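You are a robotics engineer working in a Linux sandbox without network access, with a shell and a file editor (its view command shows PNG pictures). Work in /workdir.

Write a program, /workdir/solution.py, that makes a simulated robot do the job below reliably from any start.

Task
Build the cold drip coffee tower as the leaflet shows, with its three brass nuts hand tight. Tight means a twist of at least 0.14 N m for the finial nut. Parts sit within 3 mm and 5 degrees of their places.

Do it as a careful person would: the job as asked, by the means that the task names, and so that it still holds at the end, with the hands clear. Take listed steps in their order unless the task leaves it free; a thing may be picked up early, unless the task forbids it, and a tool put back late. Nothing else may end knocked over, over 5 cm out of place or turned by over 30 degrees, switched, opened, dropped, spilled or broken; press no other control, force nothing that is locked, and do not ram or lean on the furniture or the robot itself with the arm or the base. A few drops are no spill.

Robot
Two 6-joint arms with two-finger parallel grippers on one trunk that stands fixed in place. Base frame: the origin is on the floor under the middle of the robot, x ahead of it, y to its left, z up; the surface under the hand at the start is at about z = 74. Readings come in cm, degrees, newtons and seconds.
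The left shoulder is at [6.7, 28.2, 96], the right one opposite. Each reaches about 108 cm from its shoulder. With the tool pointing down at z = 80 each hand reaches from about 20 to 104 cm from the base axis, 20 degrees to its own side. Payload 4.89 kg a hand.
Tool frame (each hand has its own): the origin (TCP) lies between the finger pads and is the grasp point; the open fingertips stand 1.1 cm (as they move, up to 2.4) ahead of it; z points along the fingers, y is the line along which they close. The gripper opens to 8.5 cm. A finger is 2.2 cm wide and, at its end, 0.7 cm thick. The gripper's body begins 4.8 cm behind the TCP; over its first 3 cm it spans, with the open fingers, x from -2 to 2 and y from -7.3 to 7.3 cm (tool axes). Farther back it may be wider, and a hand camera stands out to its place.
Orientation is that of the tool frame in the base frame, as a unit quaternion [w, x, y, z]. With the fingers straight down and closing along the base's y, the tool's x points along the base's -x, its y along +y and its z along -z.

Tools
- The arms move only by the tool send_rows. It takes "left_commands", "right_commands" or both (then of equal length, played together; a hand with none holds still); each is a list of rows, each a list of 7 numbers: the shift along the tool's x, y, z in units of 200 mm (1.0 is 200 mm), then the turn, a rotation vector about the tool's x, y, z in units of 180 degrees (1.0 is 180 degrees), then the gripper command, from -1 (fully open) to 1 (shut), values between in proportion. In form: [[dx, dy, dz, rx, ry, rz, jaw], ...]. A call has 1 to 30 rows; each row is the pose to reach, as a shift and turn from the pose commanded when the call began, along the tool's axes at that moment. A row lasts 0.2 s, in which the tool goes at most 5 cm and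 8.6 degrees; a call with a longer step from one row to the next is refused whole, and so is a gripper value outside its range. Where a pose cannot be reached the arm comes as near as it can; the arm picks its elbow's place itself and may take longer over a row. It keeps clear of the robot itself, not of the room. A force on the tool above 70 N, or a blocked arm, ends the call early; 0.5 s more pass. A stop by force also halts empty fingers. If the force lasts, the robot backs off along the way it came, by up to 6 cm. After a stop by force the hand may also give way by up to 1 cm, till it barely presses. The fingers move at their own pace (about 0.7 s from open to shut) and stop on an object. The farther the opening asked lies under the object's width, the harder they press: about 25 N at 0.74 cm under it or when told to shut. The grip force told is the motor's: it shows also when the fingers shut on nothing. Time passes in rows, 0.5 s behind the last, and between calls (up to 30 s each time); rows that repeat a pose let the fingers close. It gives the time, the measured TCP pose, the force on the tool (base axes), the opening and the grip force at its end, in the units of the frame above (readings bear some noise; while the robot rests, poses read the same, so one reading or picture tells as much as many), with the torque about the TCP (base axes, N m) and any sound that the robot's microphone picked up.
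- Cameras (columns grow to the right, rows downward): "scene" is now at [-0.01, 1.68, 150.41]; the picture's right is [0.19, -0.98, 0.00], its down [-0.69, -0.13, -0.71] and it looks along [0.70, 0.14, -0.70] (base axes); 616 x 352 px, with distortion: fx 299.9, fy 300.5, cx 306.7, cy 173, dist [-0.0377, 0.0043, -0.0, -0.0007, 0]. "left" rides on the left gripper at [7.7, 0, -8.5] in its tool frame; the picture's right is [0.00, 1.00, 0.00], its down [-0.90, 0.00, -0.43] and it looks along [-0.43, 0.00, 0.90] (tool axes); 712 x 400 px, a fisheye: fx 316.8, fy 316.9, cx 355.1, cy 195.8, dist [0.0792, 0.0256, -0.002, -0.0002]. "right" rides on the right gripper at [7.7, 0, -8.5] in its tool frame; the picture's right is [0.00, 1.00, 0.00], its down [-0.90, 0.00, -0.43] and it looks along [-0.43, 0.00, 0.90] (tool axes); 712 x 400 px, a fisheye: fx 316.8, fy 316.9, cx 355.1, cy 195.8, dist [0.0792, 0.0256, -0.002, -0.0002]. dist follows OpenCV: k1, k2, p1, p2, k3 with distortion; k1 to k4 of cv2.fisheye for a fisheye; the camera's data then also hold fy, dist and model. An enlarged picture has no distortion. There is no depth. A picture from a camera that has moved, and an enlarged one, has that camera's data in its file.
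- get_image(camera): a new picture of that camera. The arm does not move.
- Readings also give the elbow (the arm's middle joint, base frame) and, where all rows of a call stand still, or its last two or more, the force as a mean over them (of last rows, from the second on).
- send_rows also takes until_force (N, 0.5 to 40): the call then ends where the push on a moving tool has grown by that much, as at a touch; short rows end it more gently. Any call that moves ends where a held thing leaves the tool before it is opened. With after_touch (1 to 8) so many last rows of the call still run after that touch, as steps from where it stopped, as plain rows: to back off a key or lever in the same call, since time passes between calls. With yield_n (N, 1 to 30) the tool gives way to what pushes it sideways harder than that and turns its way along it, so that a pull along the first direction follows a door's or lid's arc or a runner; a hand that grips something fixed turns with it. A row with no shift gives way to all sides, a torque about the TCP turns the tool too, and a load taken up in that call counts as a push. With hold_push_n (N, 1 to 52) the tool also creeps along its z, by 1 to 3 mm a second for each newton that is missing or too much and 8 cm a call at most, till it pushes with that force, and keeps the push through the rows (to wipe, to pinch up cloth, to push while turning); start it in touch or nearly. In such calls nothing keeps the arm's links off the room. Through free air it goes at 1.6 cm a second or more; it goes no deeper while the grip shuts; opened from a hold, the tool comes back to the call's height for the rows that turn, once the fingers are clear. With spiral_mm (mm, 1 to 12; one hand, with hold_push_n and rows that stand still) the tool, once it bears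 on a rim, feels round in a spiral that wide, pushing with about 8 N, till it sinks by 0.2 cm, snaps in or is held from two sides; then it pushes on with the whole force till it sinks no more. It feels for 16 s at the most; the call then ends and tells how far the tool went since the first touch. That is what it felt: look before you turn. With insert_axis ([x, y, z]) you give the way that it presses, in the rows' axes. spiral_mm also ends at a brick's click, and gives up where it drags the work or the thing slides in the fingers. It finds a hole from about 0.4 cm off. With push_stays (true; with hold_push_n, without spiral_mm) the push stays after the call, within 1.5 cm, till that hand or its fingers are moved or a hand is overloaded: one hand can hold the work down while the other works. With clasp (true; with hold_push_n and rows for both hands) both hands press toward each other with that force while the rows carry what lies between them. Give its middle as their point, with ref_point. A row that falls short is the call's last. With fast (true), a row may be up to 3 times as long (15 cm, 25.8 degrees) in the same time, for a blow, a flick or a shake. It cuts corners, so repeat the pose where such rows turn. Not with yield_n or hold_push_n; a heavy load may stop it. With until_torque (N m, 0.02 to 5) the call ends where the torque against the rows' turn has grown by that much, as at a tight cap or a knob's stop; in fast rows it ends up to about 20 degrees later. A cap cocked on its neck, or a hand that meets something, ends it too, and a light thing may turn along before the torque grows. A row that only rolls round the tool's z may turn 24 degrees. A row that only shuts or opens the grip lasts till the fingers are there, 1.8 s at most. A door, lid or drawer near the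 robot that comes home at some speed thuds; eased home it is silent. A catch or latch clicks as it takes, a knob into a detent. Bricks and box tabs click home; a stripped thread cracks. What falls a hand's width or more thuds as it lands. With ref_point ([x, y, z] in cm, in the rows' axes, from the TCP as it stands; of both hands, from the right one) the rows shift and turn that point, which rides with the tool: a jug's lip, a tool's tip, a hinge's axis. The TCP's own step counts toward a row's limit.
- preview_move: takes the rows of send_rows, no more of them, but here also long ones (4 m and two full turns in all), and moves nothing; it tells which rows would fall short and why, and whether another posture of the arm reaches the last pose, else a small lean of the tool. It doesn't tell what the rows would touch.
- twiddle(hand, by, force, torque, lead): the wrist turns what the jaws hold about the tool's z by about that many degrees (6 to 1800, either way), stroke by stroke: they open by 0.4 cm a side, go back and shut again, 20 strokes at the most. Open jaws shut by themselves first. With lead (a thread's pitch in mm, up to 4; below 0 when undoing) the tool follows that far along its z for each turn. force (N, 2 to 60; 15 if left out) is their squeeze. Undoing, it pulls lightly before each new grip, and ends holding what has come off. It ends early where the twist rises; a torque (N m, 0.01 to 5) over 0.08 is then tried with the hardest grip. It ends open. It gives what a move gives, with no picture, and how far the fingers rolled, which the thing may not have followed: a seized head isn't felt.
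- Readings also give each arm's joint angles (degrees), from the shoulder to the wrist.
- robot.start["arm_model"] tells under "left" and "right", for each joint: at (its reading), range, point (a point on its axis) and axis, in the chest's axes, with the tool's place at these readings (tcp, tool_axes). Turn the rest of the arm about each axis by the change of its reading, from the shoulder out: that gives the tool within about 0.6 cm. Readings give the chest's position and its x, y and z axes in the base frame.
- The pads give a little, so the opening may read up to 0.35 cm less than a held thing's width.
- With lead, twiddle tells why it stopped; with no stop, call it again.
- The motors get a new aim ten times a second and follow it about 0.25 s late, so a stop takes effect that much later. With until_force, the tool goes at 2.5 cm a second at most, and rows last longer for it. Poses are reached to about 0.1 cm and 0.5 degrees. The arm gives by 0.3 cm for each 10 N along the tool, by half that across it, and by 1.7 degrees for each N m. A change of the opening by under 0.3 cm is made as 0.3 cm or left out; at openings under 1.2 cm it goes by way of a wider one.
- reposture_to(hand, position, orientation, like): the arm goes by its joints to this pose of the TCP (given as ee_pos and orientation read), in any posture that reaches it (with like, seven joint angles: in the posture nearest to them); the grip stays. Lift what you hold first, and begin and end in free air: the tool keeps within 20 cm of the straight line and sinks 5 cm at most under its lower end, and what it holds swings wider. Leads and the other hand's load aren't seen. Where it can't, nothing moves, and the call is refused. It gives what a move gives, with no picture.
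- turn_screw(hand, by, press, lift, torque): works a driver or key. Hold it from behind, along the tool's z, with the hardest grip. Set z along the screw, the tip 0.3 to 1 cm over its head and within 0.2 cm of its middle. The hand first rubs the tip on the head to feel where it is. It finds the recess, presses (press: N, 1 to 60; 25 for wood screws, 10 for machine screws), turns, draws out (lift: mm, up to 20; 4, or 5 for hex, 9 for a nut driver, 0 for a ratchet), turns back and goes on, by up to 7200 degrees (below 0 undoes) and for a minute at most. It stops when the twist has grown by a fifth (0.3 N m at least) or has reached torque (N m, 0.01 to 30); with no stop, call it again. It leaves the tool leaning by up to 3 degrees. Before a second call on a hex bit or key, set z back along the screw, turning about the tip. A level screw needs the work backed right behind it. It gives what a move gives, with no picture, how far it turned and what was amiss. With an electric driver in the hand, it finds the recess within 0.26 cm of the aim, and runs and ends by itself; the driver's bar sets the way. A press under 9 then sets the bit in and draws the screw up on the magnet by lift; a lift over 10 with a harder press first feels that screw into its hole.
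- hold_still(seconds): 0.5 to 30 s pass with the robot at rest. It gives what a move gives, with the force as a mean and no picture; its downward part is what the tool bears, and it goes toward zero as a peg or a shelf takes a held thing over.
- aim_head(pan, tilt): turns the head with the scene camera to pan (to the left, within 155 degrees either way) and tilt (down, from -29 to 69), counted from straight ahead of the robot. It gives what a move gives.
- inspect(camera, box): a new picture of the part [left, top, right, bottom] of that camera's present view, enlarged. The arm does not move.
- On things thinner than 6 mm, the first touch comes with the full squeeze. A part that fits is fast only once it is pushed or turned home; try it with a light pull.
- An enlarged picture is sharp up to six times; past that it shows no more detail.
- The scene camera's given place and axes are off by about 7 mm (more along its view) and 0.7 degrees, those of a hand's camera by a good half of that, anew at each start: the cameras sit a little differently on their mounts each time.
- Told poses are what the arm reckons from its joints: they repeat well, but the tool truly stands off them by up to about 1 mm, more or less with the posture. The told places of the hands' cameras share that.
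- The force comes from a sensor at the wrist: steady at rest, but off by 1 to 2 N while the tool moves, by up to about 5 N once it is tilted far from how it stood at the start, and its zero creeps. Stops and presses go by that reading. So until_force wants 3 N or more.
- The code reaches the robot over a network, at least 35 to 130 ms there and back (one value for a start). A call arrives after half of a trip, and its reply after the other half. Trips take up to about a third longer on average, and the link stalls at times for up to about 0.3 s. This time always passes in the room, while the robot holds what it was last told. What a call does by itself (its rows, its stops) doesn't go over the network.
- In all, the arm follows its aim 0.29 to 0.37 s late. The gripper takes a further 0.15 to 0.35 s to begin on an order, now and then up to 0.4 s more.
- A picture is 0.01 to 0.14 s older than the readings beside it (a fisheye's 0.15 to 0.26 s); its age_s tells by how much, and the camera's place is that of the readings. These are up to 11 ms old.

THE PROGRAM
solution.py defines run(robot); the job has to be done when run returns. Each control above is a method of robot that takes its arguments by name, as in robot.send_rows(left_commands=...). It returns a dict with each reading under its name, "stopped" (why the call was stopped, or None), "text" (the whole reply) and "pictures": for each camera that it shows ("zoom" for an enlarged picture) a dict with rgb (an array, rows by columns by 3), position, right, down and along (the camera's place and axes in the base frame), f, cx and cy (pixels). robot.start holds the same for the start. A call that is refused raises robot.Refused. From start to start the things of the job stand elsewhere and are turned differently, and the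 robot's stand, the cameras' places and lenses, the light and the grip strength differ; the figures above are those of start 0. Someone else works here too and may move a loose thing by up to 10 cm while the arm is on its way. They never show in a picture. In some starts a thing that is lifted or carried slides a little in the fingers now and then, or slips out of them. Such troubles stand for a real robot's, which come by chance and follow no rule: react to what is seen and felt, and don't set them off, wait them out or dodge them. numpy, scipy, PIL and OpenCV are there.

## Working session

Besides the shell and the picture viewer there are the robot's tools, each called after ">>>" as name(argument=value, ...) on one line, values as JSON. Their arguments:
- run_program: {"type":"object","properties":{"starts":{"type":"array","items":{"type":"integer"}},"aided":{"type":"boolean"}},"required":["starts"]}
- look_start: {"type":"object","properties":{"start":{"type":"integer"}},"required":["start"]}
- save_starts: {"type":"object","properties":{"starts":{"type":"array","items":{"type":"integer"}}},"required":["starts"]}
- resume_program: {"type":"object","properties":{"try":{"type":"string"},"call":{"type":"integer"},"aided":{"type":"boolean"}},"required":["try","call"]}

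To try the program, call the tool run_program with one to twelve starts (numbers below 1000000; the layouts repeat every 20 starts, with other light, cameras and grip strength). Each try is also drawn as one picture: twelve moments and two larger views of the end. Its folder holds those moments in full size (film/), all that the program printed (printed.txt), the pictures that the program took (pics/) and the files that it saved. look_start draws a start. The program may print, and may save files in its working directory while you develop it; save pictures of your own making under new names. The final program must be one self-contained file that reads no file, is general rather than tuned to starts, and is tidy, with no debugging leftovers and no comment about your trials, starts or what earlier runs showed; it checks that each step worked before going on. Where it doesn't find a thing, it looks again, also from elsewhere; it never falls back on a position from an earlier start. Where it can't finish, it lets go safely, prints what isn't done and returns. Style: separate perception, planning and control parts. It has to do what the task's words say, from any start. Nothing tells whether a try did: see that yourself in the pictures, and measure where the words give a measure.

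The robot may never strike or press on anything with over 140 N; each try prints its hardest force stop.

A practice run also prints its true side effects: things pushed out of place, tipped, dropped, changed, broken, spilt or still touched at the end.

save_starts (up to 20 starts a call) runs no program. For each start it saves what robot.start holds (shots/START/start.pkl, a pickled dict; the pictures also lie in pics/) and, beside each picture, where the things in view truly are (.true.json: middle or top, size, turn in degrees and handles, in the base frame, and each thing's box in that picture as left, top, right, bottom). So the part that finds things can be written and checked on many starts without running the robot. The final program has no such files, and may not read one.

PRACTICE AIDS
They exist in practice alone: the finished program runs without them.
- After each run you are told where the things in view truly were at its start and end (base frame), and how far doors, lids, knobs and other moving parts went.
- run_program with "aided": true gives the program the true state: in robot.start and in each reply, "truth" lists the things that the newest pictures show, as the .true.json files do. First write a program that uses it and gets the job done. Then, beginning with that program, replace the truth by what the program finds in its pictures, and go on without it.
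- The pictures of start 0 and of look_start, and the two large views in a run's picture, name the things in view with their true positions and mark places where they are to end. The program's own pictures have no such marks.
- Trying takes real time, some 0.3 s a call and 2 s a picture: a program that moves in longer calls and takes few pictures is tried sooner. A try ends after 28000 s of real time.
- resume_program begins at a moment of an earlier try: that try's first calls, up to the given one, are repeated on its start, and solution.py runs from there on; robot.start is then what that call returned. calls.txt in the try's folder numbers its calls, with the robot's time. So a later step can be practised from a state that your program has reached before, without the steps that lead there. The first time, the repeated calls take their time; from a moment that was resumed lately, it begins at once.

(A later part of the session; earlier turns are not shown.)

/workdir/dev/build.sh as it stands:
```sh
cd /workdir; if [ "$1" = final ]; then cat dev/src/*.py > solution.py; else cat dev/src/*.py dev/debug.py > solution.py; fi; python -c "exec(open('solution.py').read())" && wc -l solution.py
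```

```bash
cd /workdir; grep YAW runs/035_start57/debug.txt | head -80; cat /tmp/x_yaw.py; cat dev/src/68_handle.py
```

```text
   YAW square l1:+3 s1:+4 l2:+0 s2:+0 l3:+0 s3:+0 [-0.9  0.7  0.1]
   YAW press l1:+3 s1:+3 l2:-1 s2:+0 l3:+0 s3:+0 [-1.7 -0.1 10.7]
   YAW square l1:+3 s1:+3 l2:-1 s2:+0 l3:+0 s3:+0 [-1.1  0.4  0.3]
   YAW press l1:+3 s1:+2 l2:-1 s2:+0 l3:+0 s3:-1 [-1.3  0.7 10.4]
   YAW square l1:+3 s1:+3 l2:-1 s2:+0 l3:+0 s3:+0 [-0.5  0.6 -0.3]
   YAW press l1:+3 s1:+2 l2:-1 s2:+0 l3:+0 s3:-1 [-1.8  0.2  9.2]
   YAW square l1:+3 s1:+3 l2:-1 s2:+0 l3:+0 s3:-1 [-0.9  0.2  0.3]
   YAW press l1:+3 s1:+2 l2:-1 s2:+0 l3:+0 s3:-1 [-2.4 -0.9  8.4]
   YAW square l1:+3 s1:+3 l2:-1 s2:+0 l3:+0 s3:-1 [-1.2  0.8  0.4]
   YAW press l1:+3 s1:+2 l2:-1 s2:+0 l3:-1 s3:-1 [-0.6  0.7 10.7]
   YAW square l1:+3 s1:+3 l2:-1 s2:+0 l3:+0 s3:-1 [-1.   0.2 -0.2]
   YAW press l1:+3 s1:+2 l2:-1 s2:+0 l3:-1 s3:-1 [-1.1 -0.2 10.3]
   YAW square l1:+3 s1:+2 l2:-1 s2:+0 l3:-1 s3:-1 [-1.   0.6  0.3]
   YAW press l1:+3 s1:+1 l2:-1 s2:+0 l3:-1 s3:-1 [-1.8  0.7  9.1]
   YAW square l1:+3 s1:+3 l2:-1 s2:+0 l3:-1 s3:-1 [-1.2  0.   0.5]
   YAW press l1:+3 s1:+1 l2:-1 s2:+0 l3:+0 s3:-1 [-0.7 -0.1  8.1]
   YAW square l1:+2 s1:+3 l2:-1 s2:+0 l3:-1 s3:-1 [-1.3  0.5  0.3]
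   YAW press l1:+2 s1:+2 l2:-1 s2:+0 l3:-1 s3:-1 [-1.6  0.4 10.1]
   YAW square l1:+2 s1:+1 l2:-1 s2:+0 l3:+0 s3:-1 [-1.   0.1 -0.4]
   YAW press l1:+2 s1:+3 l2:-1 s2:+0 l3:+0 s3:+0 [-0.8  0.8  0.3]
   YAW twist l1:-2 s1:+2 l2:-1 s2:+0 l3:-1 s3:-1
   YAW square l1:-1 s1:+2 l2:-1 s2:+0 l3:+3 s3:+4 [0.  0.8 0. ]
   YAW press l1:+0 s1:+1 l2:-1 s2:+0 l3:+3 s3:+2 [ 0.1 -1.1  8.4]
   YAW square l1:+0 s1:+1 l2:-1 s2:+0 l3:+3 s3:+3 [-0.4  0.6 -0.1]
   YAW press l1:+0 s1:+1 l2:-1 s2:-1 l3:+3 s3:+2 [0.  0.2 8.8]
   YAW square l1:+0 s1:+1 l2:-1 s2:-1 l3:+3 s3:+3 [-0.3  0.5 -0.3]
   YAW press l1:+0 s1:+1 l2:-1 s2:-1 l3:+3 s3:+2 [-0.5 -0.5 10.6]
   YAW square l1:+0 s1:+1 l2:-1 s2:-1 l3:+3 s3:+3 [-0.7  0.4 -0.3]
   YAW press l1:+0 s1:+1 l2:-1 s2:-1 l3:+3 s3:+2 [-0.6 -1.  11. ]
   YAW square l1:+0 s1:+1 l2:-1 s2:-1 l3:+3 s3:+2 [-0.2  0.6 -0.2]
   YAW press l1:+0 s1:+1 l2:-1 s2:-1 l3:+2 s3:+1 [-0.5  0.1  9.5]
   YAW square l1:+0 s1:+1 l2:-1 s2:-1 l3:+2 s3:+2 [-0.5  0.3 -0.3]
   YAW press l1:+0 s1:+1 l2:-1 s2:-1 l3:+2 s3:+2 [-0.4 -0.4 10.5]
   YAW square l1:+0 s1:+1 l2:-1 s2:-1 l3:+2 s3:+2 [ 0.   0.7 -0.3]
   YAW press l1:+0 s1:+1 l2:-1 s2:-1 l3:+2 s3:+2 [0.7 0.4 9.4]
   YAW square l1:+0 s1:+1 l2:-1 s2:-1 l3:+2 s3:+2 [-0.5  0.7 -0.3]
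   YAW press l1:+0 s1:+1 l2:-1 s2:-1 l3:+2 s3:+2 [-0.6  0.1 10.6]
   YAW square l1:+0 s1:+1 l2:-1 s2:-1 l3:+2 s3:+2 [-0.6  0.3  0.4]
   YAW press l1:+0 s1:+0 l2:-1 s2:-1 l3:+2 s3:+1 [ 0.7 -0.3  9.6]
   YAW square l1:+0 s1:+1 l2:-1 s2:-1 l3:+2 s3:+1 [-0.4 -0.1 -0.2]
   YAW press l1:+0 s1:+2 l2:-1 s2:+0 l3:+2 s3:+2 [0.3 0.  0.5]
   YAW twist l1:+0 s1:+0 l2:+1 s2:+2 l3:+0 s3:+1
   YAW square l1:+0 s1:+1 l2:+3 s2:+3 l3:+0 s3:+2 [-2.   0.1  0.2]
   YAW press l1:+0 s1:+1 l2:+2 s2:+1 l3:+0 s3:+1 [-2.4 -0.1 10.3]
   YAW square l1:+0 s1:+1 l2:+2 s2:+3 l3:+0 s3:+2 [-1.1  0.4  0. ]
   YAW press l1:+0 s1:+1 l2:+2 s2:+1 l3:+1 s3:+1 [-2.5  0.4  9.7]
   YAW square l1:+0 s1:+1 l2:+2 s2:+2 l3:+1 s3:+1 [-1.4 -0.1  0.6]
   YAW press l1:+0 s1:+1 l2:+2 s2:+1 l3:+1 s3:+1 [-2.6 -0.2  9.8]
   YAW square l1:+0 s1:+1 l2:+2 s2:+1 l3:+1 s3:+1 [-1.3 -0.1 -0.2]
   YAW press l1:+0 s1:+1 l2:+2 s2:+0 l3:+0 s3:+1 [-2.1  0.1  9.2]
   YAW square l1:+0 s1:+1 l2:+2 s2:+2 l3:+1 s3:+1 [-1.6  0.2 -0.1]
   YAW press l1:+0 s1:+1 l2:+2 s2:+1 l3:+1 s3:+1 [-3.3  0.6  9.7]
   YAW square l1:+0 s1:+1 l2:+2 s2:+1 l3:+1 s3:+1 [-1.7  0.2  0. ]
   YAW press l1:+0 s1:+1 l2:+1 s2:+0 l3:+0 s3:+1 [-1.9 -0.3  9.8]
   YAW square l1:+0 s1:+1 l2:+1 s2:+4 l3:+0 s3:+1 [-2.  -0.2 -0.3]
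   YAW press l1:+0 s1:+1 l2:+1 s2:+3 l3:+0 s3:+1 [-2.2 -0.2  9.4]
   YAW square l1:+0 s1:+1 l2:+1 s2:+1 l3:+0 s3:+1 [-1.6 -0.1 -0.1]
   YAW press l1:+0 s1:+1 l2:+1 s2:+1 l3:+0 s3:+1 [-1.6  0.1  9.5]
   YAW square l1:+0 s1:+1 l2:+1 s2:+3 l3:+0 s3:+1 [-1.8  0.3  0.1]
   YAW press l1:+0 s1:+1 l2:+1 s2:+2 l3:+0 s3:+1 [-0.5 -1.1 11.6]
   YAW square l1:+0 s1:+1 l2:+1 s2:-2 l3:+0 s3:+2 [-1.6  0.  -0.2]
   YAW press l1:+0 s1:+1 l2:+2 s2:-2 l3:+0 s3:+2 [-0.9  0.1  0.9]
   YAW twist l1:+0 s1:+1 l2:-1 s2:-2 l3:+0 s3:+2

def _yaws(hand):
    T=[]
    for cam in ("scene", hand.name):
        r=hand.robot.get_image(camera=cam); t=r["truth"]; T+= t if isinstance(t,list) else t["things"]
        if sum('column' in t['name'] for t in T)>=6: break
    f=[t for t in T if t['name']=='tower foot']
    if f: _state['foot']=f[0]
    foot=_state['foot']; rows={}
    for t in T:
        if 'column' in t['name']:
            c=t['centre']; ang=np.degrees(np.arctan2(c[1]-foot['centre'][1],c[0]-foot['centre'][0]))
            rows[(round((ang-foot['yaw'])%360/120),t['name'][0])]=round((t['yaw']-foot['yaw']+45)%90-45)
    return ' '.join(f"{k[1]}{k[0]}:{v:+d}" for k,v in sorted(rows.items()))
_wrap(Hand,"roll",lambda r,h,angles,**k: _p("   YAW", "press" if k else "square", _yaws(h), h.reading('contact_force')) if len(angles)!=15 else None)
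_wrap(Hand,"twist",lambda r,h,*a: _p("   YAW twist", _yaws(h)))
_nm=next_move
def next_move(room,stages):
    if stages[0].kind=="valve": raise Mishap("enough")
    return _nm(room,stages)


PECKS = np.r_[ring(0.11, 0, 6), ring(0.21, 0, 10)]
NUT_PRESS, NUT_SEATED, NUT_TORQUE = 10.0, 0.1, 0.2
HALF_STROKE, LEAST_RUN, LAST_TURN, MOST_RUN = 130, 1300, 1650, 3600


class Fitter:
    """Carries out moves, and checks each by touch and by sight."""

    def __init__(self, hands, scout, room):
        self.hands, self.scout, self.room, self.runs = hands, scout, room, Counter()

    def expect(self, view, thing, *withins):
        if not any(self.scout.confirm(view, thing, within) for within in withins):
            raise Setback(f"the {thing.kind} isn't where it should be", thing)

    def take(self, move):
        """Closes the fingers on a thing."""
        hand, thing, grasp, planned = self.hands.turn_to(move.hand), move.thing, move.grasp, move.taking
        hand.opening = min(grasp.gape, WIDE_OPEN)
        self.room.failures.append(planned)
        self.hands.travel(hand, planned @ shift(z=-grasp.back_off))
        self.expect(hand.look(thing.outline()), thing, 1.0)
        if angle_between(planned, move.taking) > 10:
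            raise Setback(f"the {thing.kind} lies otherwise than it seemed")
        hand.glide(move.taking @ shift(z=-grasp.back_off))
        hand.feel(move.taking, 0.4)
        there = np.linalg.norm(place_of(move.taking - hand.tool)) < 0.4
        if there:
            hand.grip(grasp.squeeze)
        if not there or not grasp.holds(hand.width):
            self.withdraw(hand, grasp)
            raise Setback(f"the fingers didn't get hold of the {thing.kind}", thing)
        self.room.failures.pop()
        return hand

    def withdraw(self, hand, grasp):
        hand.grip(grasp.gape)
        hand.glide(hand.tool @ shift(z=-grasp.back_off))

    def lift(self, move):
        hand, thing = self.take(move), move.thing
        if thing.kind == "shelf" and thing.pose[2, 3] > TABLE_Z + 0.4:
            self.room.table.add_clutter(thing)
        hand.move, hand.hold, move.spin, thing.leans = move, inverse(move.grasp.tool), np.eye(4), False
        lifted = shift(z=first_lift(thing.kind)) @ hand.tool
        hand.glide(lifted, way_out(move, lifted), stride=0.8)
        return hand

    def check_grip(self, hand, view):
        """Notes how the held thing really sits in the fingers."""
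        seen = in_the_fingers(view, hand.move.thing.kind, inverse(hand.move.grasp.tool))
        if seen.score > GLIMPSED:
            hand.hold = inverse(view.tool) @ seen.pose

    def touch_down(self, hand, seat):
        """Lowers the held thing till it bears; returns how high over its seat that was."""
        hand.feel(shift(z=-2) @ seat @ inverse(hand.hold), 0.15)
        return (hand.move.thing.pose - seat)[2, 3]

    def lower(self, hand, seat, depth):
        """Brings the held thing just over the rim of its seat, and from there to a touch."""
        goal = seat @ inverse(hand.hold)
        hand.glide(shift(z=depth + 2.0) @ goal)
        if hand.feel(shift(z=depth + 0.6) @ goal, 0.3):
            return (hand.move.thing.pose - seat)[2, 3]
        hand.glide(shift(z=depth + 0.45) @ goal)
        return self.touch_down(hand, seat)

    def peck(self, hand, seat, proud):
        """Lifts a thing that bears on a rim, and lowers it anew toward a seat."""
        hand.glide(shift(z=0.5) @ hand.tool, shift(z=proud + 0.5) @ seat @ inverse(hand.hold), stride=0.5)
        return self.touch_down(hand, seat)

    def let_go(self, hand, grasp, hover):
        hand.move = None
        hand.grip(grasp.width + RELEASE_OPENING)
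        hand.glide(shift(z=hover) @ hand.tool, stride=1.0)

    def set_down(self, hand, move):
        """Stands the held thing on the table."""
        thing, hover = move.thing, hover_height(move.thing.kind)
        self.hands.travel(hand, move.over_seat(hover))
        self.check_grip(hand, hand.look(thing.outline()))
        if self.lower(hand, move.seat, 0) > 1.0:
            self.room.table.add_clutter(Thing(thing.kind, move.seat))
            hand.glide(move.over_seat(hover))
            raise Setback(f"something lies where the {thing.kind} was to stand")
        thing.pose = move.seat
        self.let_go(hand, move.grasp, hover)
        self.expect(hand.look(thing.outline()), thing, 1.0)

    def park(self, move):
        self.set_down(self.lift(move), move)

    def draw(self, move, leg):
        """Draws the foot along by a peg, and sees how far it came."""
        hand, foot = self.take(move), move.thing
        hand.send([pose @ move.spin @ move.grasp.tool for pose in leg])
        foot.pose = leg[-1]
        self.withdraw(hand, move.grasp)
        view = hand.look(foot.outline())
        foot.pose = best_first(standing(view, Thing("foot", pose), 1.2, NO_SCREENS) for pose in leg[::-3])[0].pose
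        self.expect(view, foot, 0.3)

    def insert(self, hand, move, stage, spin):
        """Brings the held part onto its seat, looking anew before each try; returns the seat."""
        thing, base, home = move.thing, base_of(self.room, stage), min(0.45, 0.55 * stage.depth)
        for yaw, pecks in ((0, 6), (0.5, 16), (-0.5, 16)):
            self.hands.travel(hand, move.over_seat(stage.hover))
            view = hand.look(thing.outline() if thing.kind == "shelf" else np.r_[thing.outline(), base.outline()])
            self.check_grip(hand, view)
            if thing.kind != "shelf" and (hand.hold @ move.grasp.tool)[2, 3] > 0.35 * height_of(thing.kind):
                raise Setback(f"the {thing.kind} has slid too far down in the fingers")
            if thing.kind != "shelf":
                self.expect(view, base, 0.3, 1.2)
            seat = seat_of(self.room, stage) @ spin
            proud = self.lower(hand, seat @ turn(z=yaw), stage.depth)
            for offset in PECKS[:pecks]:
                if home < proud < stage.depth + 0.5:
                    proud = self.peck(hand, shift(*offset) @ seat @ turn(z=yaw), proud)
            if -0.9 < proud <= home:
                return seat
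            hand.glide(shift(z=stage.hover - proud) @ hand.tool, stride=0.5)
        self.room.failures.append(move.over_seat(0))
        raise Setback(f"the {thing.kind} doesn't go home")

    def check_seated(self, hand, thing):
        """Makes sure by sight that a part has stayed where it was let go."""
        seat, thing.built_in = thing.pose, thing.kind != "shelf"
        for view in itertools.chain([hand.look(thing.outline())], self.scout.close_ups(thing, 3)):
            thing.pose = seat
            if self.scout.confirm(view, thing, 0.3) and is_seated(thing, seat):
                thing.pose, thing.built_in = shift(z=(seat - thing.pose)[2, 3]) @ level(thing.pose), True
                return
        thing.built_in = False
        raise Setback(f"the {thing.kind} isn't on its seat", thing if thing.pose is seat else None)

    def fit(self, move, stage):
        """Builds a part into the tower."""
        thing, base, spin = move.thing, base_of(self.room, stage), inverse(seat_of(self.room, stage)) @ move.seat
        if thing.kind == "shelf" and apart(thing.pose, base.pose) > 5:
            # A held shelf hides what it is set on, so that is measured first.
            view = self.hands.reach(move.hand, move.over_seat(stage.hover)).look(base.outline())
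            self.expect(view, base, 0.3, 1.2)
        hand = self.lift(move)
        thing.pose = self.insert(hand, move, stage, spin)
        self.let_go(hand, move.grasp, stage.hover)
        self.check_seated(hand, thing)

    def wound_back(self, hand, nut, height):
        """The tool's pose so high over a hold on a nut, with a whole stroke of the wrist ahead of it."""
        tool = shift(z=height) @ nut.pose @ NUT_GRASP.tool
        return tool @ turn(z=self.room.arms[hand.name].angles(tool)[5] - HALF_STROKE)

    def regrip(self, hand, nut, height):
        """Lets go of a nut on its stud, winds the wrist back, and grips anew."""
        hand.grip(NUT_GRASP.width + RELEASE_OPENING)
        hand.roll(np.linspace(0, self.room.arms[hand.name].angles(hand.tool)[5] - HALF_STROKE, 15))
        hand.feel(self.wound_back(hand, nut, height), 0.4)
        hand.grip(NUT_GRASP.squeeze)
        if not NUT_GRASP.holds(hand.width):
            self.withdraw(hand, NUT_GRASP)
            nut.built_in, self.runs[nut] = False, 0
            raise Setback("the nut has come off its stud", nut)

    def stroke(self, hand, nut):
        """Turns a nut on, with a press that keeps its column from turning along; tells whether it seated."""
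        arm, pace = self.room.arms[hand.name], 10 if self.runs[nut] < LAST_TURN else 6
        first = arm.angles(hand.tool)[5]
        # Unpressed, the columns follow the nut within their play. The lower one is set back once, as it will
        # creep on; the upper one is taken to the front of its play each time, and from there back to square.
        hand.roll(([] if self.runs[nut] else [-7, -15, -15, -15, -4]) + [7, 14, 14, 14, 10])
        angles = np.arange(ROWS_A_CALL - 4) * pace
        stop = hand.roll([0, 0, 0, *angles], hold_push_n=NUT_PRESS, until_torque=NUT_SEATED)
        self.runs[nut] += max(first - arm.angles(hand.tool)[5], 60)
        return bool(stop)

    def tighten(self, nut):
        """Screws down a nut that sits on its stud; it has to come tight after its full run of thread."""
        hand = self.hands.turn_to(tightening_hand(self.room, nut))
        hand.opening = NUT_GRASP.gape
        self.hands.travel(hand, self.wound_back(hand, nut, 4))
        self.scout.confirm(hand.look(nut.outline()), nut, 0.3)
        hand.glide(self.wound_back(hand, nut, 3))
        resists = False
        while not resists and self.runs[nut] < MOST_RUN:
            self.regrip(hand, nut, 0.05)
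            if self.stroke(hand, nut):
                self.regrip(hand, nut, 0.15 - THREAD_RUN)
                resists = hand.twist(NUT_TORQUE)
        self.let_go(hand, NUT_GRASP, 5)
        if not resists or self.runs[nut] < LEAST_RUN:
            raise Mishap("a nut doesn't run down its thread")
        nut.pose, nut.tight = shift(z=-THREAD_RUN) @ nut.pose, True
```

```bash
cd /workdir; cat dev/mkresume.py; python dev/mkresume.py 034 44 -1 2>&1 | tail -40; python dev/summ.py runs/034* | tail -60
```

```text
"""usage: mkresume.py RUN START N [extra.py]: builds solution.py that resumes from the saved state at call N"""
import sys,pickle,base64,subprocess
run,start,n=map(int,sys.argv[1:4])
log=pickle.load(open(f'/workdir/runs/{run:03d}_start{start}/log.pkl','rb'))
e=[e for e in log if e['what']=='state' and e['n']==n]
if not e: print([e['n'] for e in log if e['what']=='state']); sys.exit()
st=pickle.load(open('/workdir/shots/0/start.pkl','rb'))
keep={k:st[k] for k in ('arm_model','chest axes','chest position')}
keep['pictures']={h:{k:v for k,v in st['pictures'][h].items() if k!='rgb'} for h in ('left','right')}
subprocess.run(['bash','/workdir/dev/build.sh'])
with open('/workdir/solution.py','a') as f:
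    f.write('\n_RESUME = %r\n'%base64.b64encode(pickle.dumps((n,keep,e[0]['blob']))))
    for x in sys.argv[4:]: f.write(open(x).read())
[49, 65, 74, 83, 92, 92, 107, 123, 139, 156, 173, 193, 210, 218, 232, 248, 266, 281, 297, 313, 329, 359, 374, 444, 461, 532, 549, 620, 635, 651]
034_start41 stock min 0.31 | P:disc r15 | tow s#76foo(0.69;0.69) s#76foo(0.84;0.68) s#76foo(1.47;0.21) s#76foo(0.73;0.05) | tow s#85foo(1.06;0.39) s#85foo(1.56;0.61) s#85foo(1.94;0.14) | tow s#94foo(0.92;0.61) s#94foo(1.69;0.32) | cara l | funn l | long r | long r | long r | shel l | hold l | disc r15 | barr r | spre r | stud r | stud r | stud r | shel l p1.1 .. | nut l15 | T 2199 +35.0 | nut r15 !!the fingers didn't get hold of the nut!! | nut l15 | T 2199 +8.0 | nut r-15 | T 2198 +1.0 | valv r | glas r30 | lid r15 !!The tower stands, with its three nuts ti!! 

034_start42 stock min 0.28 | tow s#58foo(0.66;0.67) s#58foo(1.48;0.30) s#58foo(1.43;0.06) | tow s#69foo(0.74;0.66) s#69foo(1.33;0.21) s#69foo(1.49;0.09) | cara l15 | funn l | long r | long r | long r15 h#142(0.1,0.0,0.5;0.88) | shel l | hold l | disc r15 | barr r | spre r | stud r | stud r | stud r15 h#270(-0.0,0.0,0.3;0.75) | shel l h#288(-0.0,-0.0,0.7;0.81) | nut l-15 | T 2201 +15.0 | nut l15 | T 2199 +9.0 | nut l30 | T 2199 +27.0 | valv r15 | glas r30 | lid r15 !!The tower stands, with its three nuts ti!! 

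034_start43 stock min 0.22 | tow s#58foo(0.60;0.74) s#58foo(0.71;0.74) s#58foo(1.44;0.32) s#58foo(1.03;0.20) | tow s#67foo(0.81;0.74) s#67foo(1.44;0.32) s#67foo(1.61;0.19) | cara l | funn l !!the fingers didn't get hold of the funne!! | funn l | long r | long r | long r | shel l | hold l | disc l15 | barr r | spre r | stud r | stud r | stud r15 | shel l | nut l15 | T 2199 +28.0 | P:nut l-38 | nut l15 | T 2199 +8.0 | P:nut l-38 | nut l15 | T 2199 +13.0 | valv r | glas r30 | lid r15 !!The tower stands, with its three nuts ti!! 

034_start44 stock min 0.34 | P:nut l15 | tow s#74foo(0.93;0.70) s#74foo(1.86;0.23) s#74foo(1.34;0.06) | tow s#83foo(0.88;0.66) s#83foo(0.72;0.66) s#83foo(1.64;0.26) s#83foo(0.23;0.09) | tow s#92foo(0.87;0.66) s#92foo(0.68;0.65) s#92foo(1.73;0.29) s#92foo(0.16;0.11) | cara l | funn l | long r | long l15 | long r | shel l | hold l | disc r15 !!the fingers didn't get hold of the filte!! | disc r15 | barr l15 | spre l | stud l | stud r | stud r15 | shel l p1.1 ..... | nut l-15 | T 2199 +12.0 | nut r15 | T 2199 +7.0 | nut r30 | T 2199 +8.0 | valv l | glas l15 h#644(-0.0,-0.0,0.6;0.46) p-0.3 | lid l15 !!The tower stands, with its three nuts ti!! 

034_start50 stock min 0.26 | P:nut l15 | P:nut r-15 | P:glas r15 | tow s#102foo(1.24;0.33) s#102foo(1.18;0.55) s#102foo(1.47;0.22) | tow s#111foo(0.98;0.32) s#111foo(0.83;0.66) s#111foo(0.61;0.65) s#111foo(1.02;0.29) | tow s#120foo(0.98;0.14) s#120foo(1.54;0.65) s#120foo(1.37;0.71) | tow s#129foo(1.40;0.21) s#129foo(1.32;0.62) s#129foo(0.56;0.28) | tow s#141foo(0.79;0.64) s#141foo(0.69;0.66) s#141foo(1.23;0.19) s#141foo(1.32;0.15) | tow !!the fingers didn't get hold of the foot!! 

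034_start51 stock min 0.32 | tow s#58foo(0.94;0.67) s#58foo(1.81;0.30) s#58foo(1.10;0.14) | cara l | funn l | long r | long r | long r15 | shel l | hold l | disc l15 | barr r15 | spre r15 | stud r | stud r15 | stud l15 | shel l | nut l15 | T 2200 +20.0 | nut r15 | T 2199 +8.0 | nut r30 | T 2199 +8.0 | valv r15 | glas r30 | lid r30 !!The tower stands, with its three nuts ti!! 

034_start53 stock min 0.27 | P:disc l15 | tow s#74foo(1.40;0.42) s#74foo(1.08;0.56) s#74foo(0.50;0.10) | tow s#83foo(0.69;0.63) s#83foo(0.86;0.61) s#83foo(1.47;0.16) s#83foo(1.23;0.10) | tow s#92foo(0.92;0.66) | cara l | funn l | long r | long l15 | long l15 | shel l | hold l | disc l-15 | barr r30 | spre r15 | stud l | stud l15 | stud l15 | shel l p1.1 . | nut l15 | T 2199 +16.0 | nut l15 | T 2199 +10.0 | nut l15 | T 2198 +9.0 | P:valv l-45 | valv l-15 | glas r30 | lid r30 !!The tower stands, with its three nuts ti!! 

034_start57 stock min 0.19 | tow s#58foo(0.78;0.70) s#58foo(1.24;0.45) s#58foo(1.67;0.12) | tow s#67foo(0.96;0.73) s#67foo(1.35;0.73) s#67foo(0.68;0.11) | tow s#76foo(0.95;0.73) s#76foo(1.42;0.34) s#76foo(1.41;0.09) | cara l | funn l | long r | long r | long r | shel l | hold l | disc r15 | barr r30 | spre r | stud r | stud r | stud r15 | shel l | nut r15 h#312(0.3,-0.0,1.5;0.53) p0.6 . !!the nut slipped out of the fingers!! | T !!the nut has come off its stud!! | T !!the nut has come off its stud!! | T !!the nut has come off its stud!! | T !!the nut has come off its stud!! | T s#423nut*(0.25;0.68) !!the nut has come off its stud!! | T !!the nut has come off its stud!! | T !!the nut has come off its stud!! !!Stopped: the same setback comes again an!! !!Not done: nut, nut, nut, valve, water gl!! 
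```

```bash
cd /workdir; python dev/mkresume.py 034 44 359 /tmp/x_yaw.py; tail -25 solution.py | cut -c1-200; cat dev/debug.py | head -120
```

```text
2537 solution.py
        _tb.print_exc()
    finally:
        _pk.dump(_LOG, open("log.pkl", "wb"))

_RESUME = b'gASVjRwAAAAAAABNZwF9lCiMCWFybV9tb2RlbJR9lCiMBGxlZnSUfZQojAJhdJRdlChHwAij1wo9cKRHv9j1wo9cKPZHAAAAAAAAAABHQFrVwo9cKPZHQFq9cKPXCj1HQFaAo9cKPXFHwAdcKPXCj1xljAVyYW5nZZRdlChdlChHwGVAAAAAAABHQGVA

def _yaws(hand):
    T=[]
    for cam in ("scene", hand.name):
        r=hand.robot.get_image(camera=cam); t=r["truth"]; T+= t if isinstance(t,list) else t["things"]
        if sum('column' in t['name'] for t in T)>=6: break
    f=[t for t in T if t['name']=='tower foot']
    if f: _state['foot']=f[0]
    foot=_state['foot']; rows={}
    for t in T:
        if 'column' in t['name']:
            c=t['centre']; ang=np.degrees(np.arctan2(c[1]-foot['centre'][1],c[0]-foot['centre'][0]))
            rows[(round((ang-foot['yaw'])%360/120),t['name'][0])]=round((t['yaw']-foot['yaw']+45)%90-45)
    return ' '.join(f"{k[1]}{k[0]}:{v:+d}" for k,v in sorted(rows.items()))
_wrap(Hand,"roll",lambda r,h,angles,**k: _p("   YAW", "press" if k else "square", _yaws(h), h.reading('contact_force')) if len(angles)!=15 else None)
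_wrap(Hand,"twist",lambda r,h,*a: _p("   YAW twist", _yaws(h)))
_nm=next_move
def next_move(room,stages):
    if stages[0].kind=="valve": raise Mishap("enough")
    return _nm(room,stages)


# ---- development hooks
import pickle as _pk, time as _time, traceback as _tb, base64 as _b64, zlib as _zl
np.set_printoptions(suppress=True, precision=2, linewidth=200)
_LOG = []
_state = {"n": 0, "t": 0, "t0": _time.process_time()}
_print = print
_sv = step_values
_RESUME = None


def _p(*a):
    with open("debug.txt", "a") as f: _print(*a, file=f)


def print(*a):
    _p("!!", *a)
    _print(_state["n"], *[str(x)[:110] for x in a], flush=True)


def _wrap(owner, name, after=None, before=None):
    inner = getattr(owner, name) if not isinstance(owner, dict) else owner[name]

    def outer(*a, **k):
        if before: before(*a, **k)
        r = inner(*a, **k)
        if after: after(r, *a, **k)
        return r
    if isinstance(owner, dict): owner[name] = outer
    else: setattr(owner, name, outer)


class _Spy:
    def __init__(s, robot):
        s.r, s.start, s.Refused = robot, robot.start, robot.Refused

    def __getattr__(s, name):
        def call(**k):
            r = getattr(s.r, name)(**k)
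            _state["n"] += 1
            if r.get("truth"): _state["truth"] = r["truth"]
            _state["t"] = r.get("time_s", _state.get("t"))
            if r.get("stopped") and "as was asked" not in r["stopped"]: _p("   STOP", _state["n"], name, r["stopped"])
            extra = [l for l in r["text"].split("\n") if not l.startswith(("left_", "right_", "time_s", "chest", "head pan", "stopped", "truth", "left joints", "right joints"))]
            if extra and name != "inspect": _p("   TEXT", _state["n"], " | ".join(extra)[:330])
            return r
        return call


def _zoomed(view, hand, box):
    view.n = _state["n"]
    _LOG.append(dict(what="view", n=view.n, hand=hand.name, tool=view.tool, width=hand.width, mount=hand.mount,
                     told=view.told, truth=_state.pop("truth", None)))


def _things(me=None):
    return [(t.kind, t.pose, t.built_in, t is me) for t in _state["b"].room.things]


def _stood(r, view, thing, within, screens=()):
    if _state.get("tumbling"): return
    d = _sv(r.pose @ inverse(thing.pose))
    _LOG.append(dict(what="standing", n=view.n, kind=thing.kind, prior=thing.pose, pose=r.pose, score=r.score, within=within,
                     built=thing.built_in, things=_things(thing)))
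    _p(f"   see#{view.n} {thing.kind}{'*' * thing.built_in} at {place_of(r.pose)} moved {place_of(r.pose - thing.pose)} rot {d[3:]} score {r.score:.2f}")


def _tumbled(r, view, thing, screens):
    _state["tumbling"] = False
    _LOG.append(dict(what="tumbled", n=view.n, kind=thing.kind, prior=thing.pose, pose=r.pose, score=r.score, things=_things(thing)))
    _p(f"   tumbled#{view.n} at {r.middle} tilt {tilt_of(r.pose):.0f} score {r.score:.2f}")


def _held(r, view, kind, grip):
    d = _sv(inverse(view.tool) @ r.pose @ inverse(grip))
    _LOG.append(dict(what="held", n=view.n, kind=kind, prior=view.tool @ grip, pose=r.pose, score=r.score))
    _p(f"   held#{view.n} {kind} slip {d} score {r.score:.2f}")


def _mounted(r, views, foot, *a):
    _LOG.append(dict(what="mount", ns=[v.n for v in views], prior=foot.pose, mount=r[0], pose=r[1].pose))
    _p(f"   mount {[v.n for v in views]} {_sv(shift(*-CAMERA_PLACE) @ r[0] @ shift(*CAMERA_PLACE))} foot {place_of(r[1].pose)} {yaw_of(r[1].pose):.2f} score {r[1].score:.2f}")


def _strayed(r, views, kind, known, table, area, perches):
    _LOG.append(dict(what="strayed", ns=[v.n for v in views], kind=kind, area=area, things=_things(), poses=[t.pose for t in r], perches=perches))
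    _p(f"   strayed {kind} {[v.n for v in views]} cpu={_time.process_time() - _state['t0']:.0f}", [f"at {t.middle} tilt {tilt_of(t.pose):.0f}{'~' * t.leans} score {t.score:.2f}" for t in r[:3]])


def _felt(r, hand, goal, stride):
    _p(f"   feel#{_state['n']} {'touch' if r else 'free'} off {place_of(hand.tool - goal)} F {hand.reading('contact_force')} T {hand.reading('ft_torque')}")


def _gripped(r, hand, opening):
    if hand.reading('grasp_force') > 3 or opening < hand.width - 0.2: _p(f"   grip {opening:.2f} -> {hand.width:.2f} {hand.reading('grasp_force'):.0f}N F {hand.reading('contact_force')}")


def _moving(b, move, stage=None):
    _p(f"[{_state['n']} t={_state['t']:.0f} cpu={_time.process_time() - _state['t0']:.0f}] {'FIT' if stage else 'PARK'} {move.thing.kind} {move.hand} pitch {move.grasp.pitch} from {place_of(move.thing.pose)} to {place_of(move.seat)}")


def _followed(r, hand, legs, stride=4.0):
    d = _sv(inverse(legs[-1][-1]) @ hand.tool)
    if hand.move and stride > 3: _p(f"   carry#{_state['n']} t={_state['t']}", " ".join(str(place_of(leg[-1]).round()) for leg in legs))
    if np.abs(d[:3]).max() > 0.4 or np.abs(d[3:]).max() > 1.0: _p(f"   follow#{_state['n']} miss {d}")


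def _save(job):
    if any(h.move for h in job.hands): return
    th = job.room.things
    table = {k: v for k, v in vars(job.room.table).items() if k in ("top", "clutter")}
    _LOG.append(dict(what="state", n=_state["n"], blob=_zl.compress(_pk.dumps(dict(
        things=[(t.kind, t.pose, t.score, t.built_in, t.tight) for t in th], back=job.room.back, table=table,
        stage_of={th.index(t): LEAFLET.index(s) for t, s in job.stage_of.items()}, lost=[th.index(t) for t in job.lost],
        hands={h.name: (None, h.opening, h.mount, h.camera, {k: (v if k != "rgb" else v.shape) for k, v in h.lens.items()}) for h in job.hands},
        bases={k: a.base for k, a in job.room.arms.items()})))))


def _restore(job, blob):
```

>>> resume_program(try="034_start44", call=359, aided=true)

```text
start 44: the program ran to its end; ended at 1772 s after 325 calls; force stops 0; side effects: none; picture: runs/036_start44/film.png
truly, at the start (base frame, cm): tower foot middle [80.5, 22.9, 75.7], turned -107.0 degrees; long column middle [81.5, -7.2, 82.2], turned -84.0 degrees; studded column middle [75.5, -7.9, 81.2], turned -84.0 degrees; long column middle [82.1, -12.4, 82.2], turned -84.0 degrees; studded column middle [76.1, -13.0, 81.2], turned -84.0 degrees; long column middle [82.7, -17.5, 82.2], turned -84.0 degrees; studded column middle [76.7, -18.2, 81.2], turned -84.0 degrees; tower shelf middle [73.9, 45.5, 76.0], turned -88.0 degrees; tower shelf middle [91.9, 46.0, 76.0], turned -5.0 degrees; carafe middle [87.3, 64.4, 78.0], turned -9.0 degrees; carafe funnel middle [68.1, 69.3, 75.0], turned 62.0 degrees; filter holder middle [67.1, 57.9, 75.5], turned -91.0 degrees; filter disc middle [65.7, -22.1, 75.1], turned -8.0 degrees; amber grounds barrel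 middle [97.6, 23.4, 76.9], turned -15.0 degrees; drip spreader middle [64.2, -8.3, 74.8], turned -95.0 degrees; drip valve middle [63.8, 30.6, 75.7], turned -110.0 degrees
truly, at the end (base frame, cm): tower foot middle [70.3, 15.3, 75.7], turned -105.0 degrees; long column middle [75.4, 14.0, 83.2], turned -103.0 degrees; studded column middle [75.4, 14.0, 95.2], turned -12.0 degrees; long column middle [64.9, 11.2, 83.2], turned -107.0 degrees; studded column middle [64.9, 11.2, 95.2], turned -107.0 degrees; long column middle [67.7, 21.6, 83.3], turned -15.0 degrees; studded column middle [67.7, 21.5, 95.2], turned -16.0 degrees; tower shelf middle [70.9, 15.1, 99.6], turned -105.0 degrees; tower shelf middle [70.8, 15.2, 88.4], turned -105.0 degrees; carafe middle [69.4, 15.6, 80.0], turned -44.0 degrees; carafe funnel middle [69.3, 15.6, 84.1], turned 7.0 degrees; filter holder middle [69.3, 15.6, 89.0], turned -146.0 degrees; filter disc middle [69.3, 15.6, 90.5], turned 25.0 degrees; amber grounds barrel middle [69.3, 15.7, 92.7], turned -21.0 degrees; drip spreader middle [69.3, 15.6, 95.7], turned -91.0 degrees; drip valve middle [63.8, 30.6, 75.7], turned -110.0 degrees
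683 Stopped: enough
684 Not done: valve, water glass, lid
```

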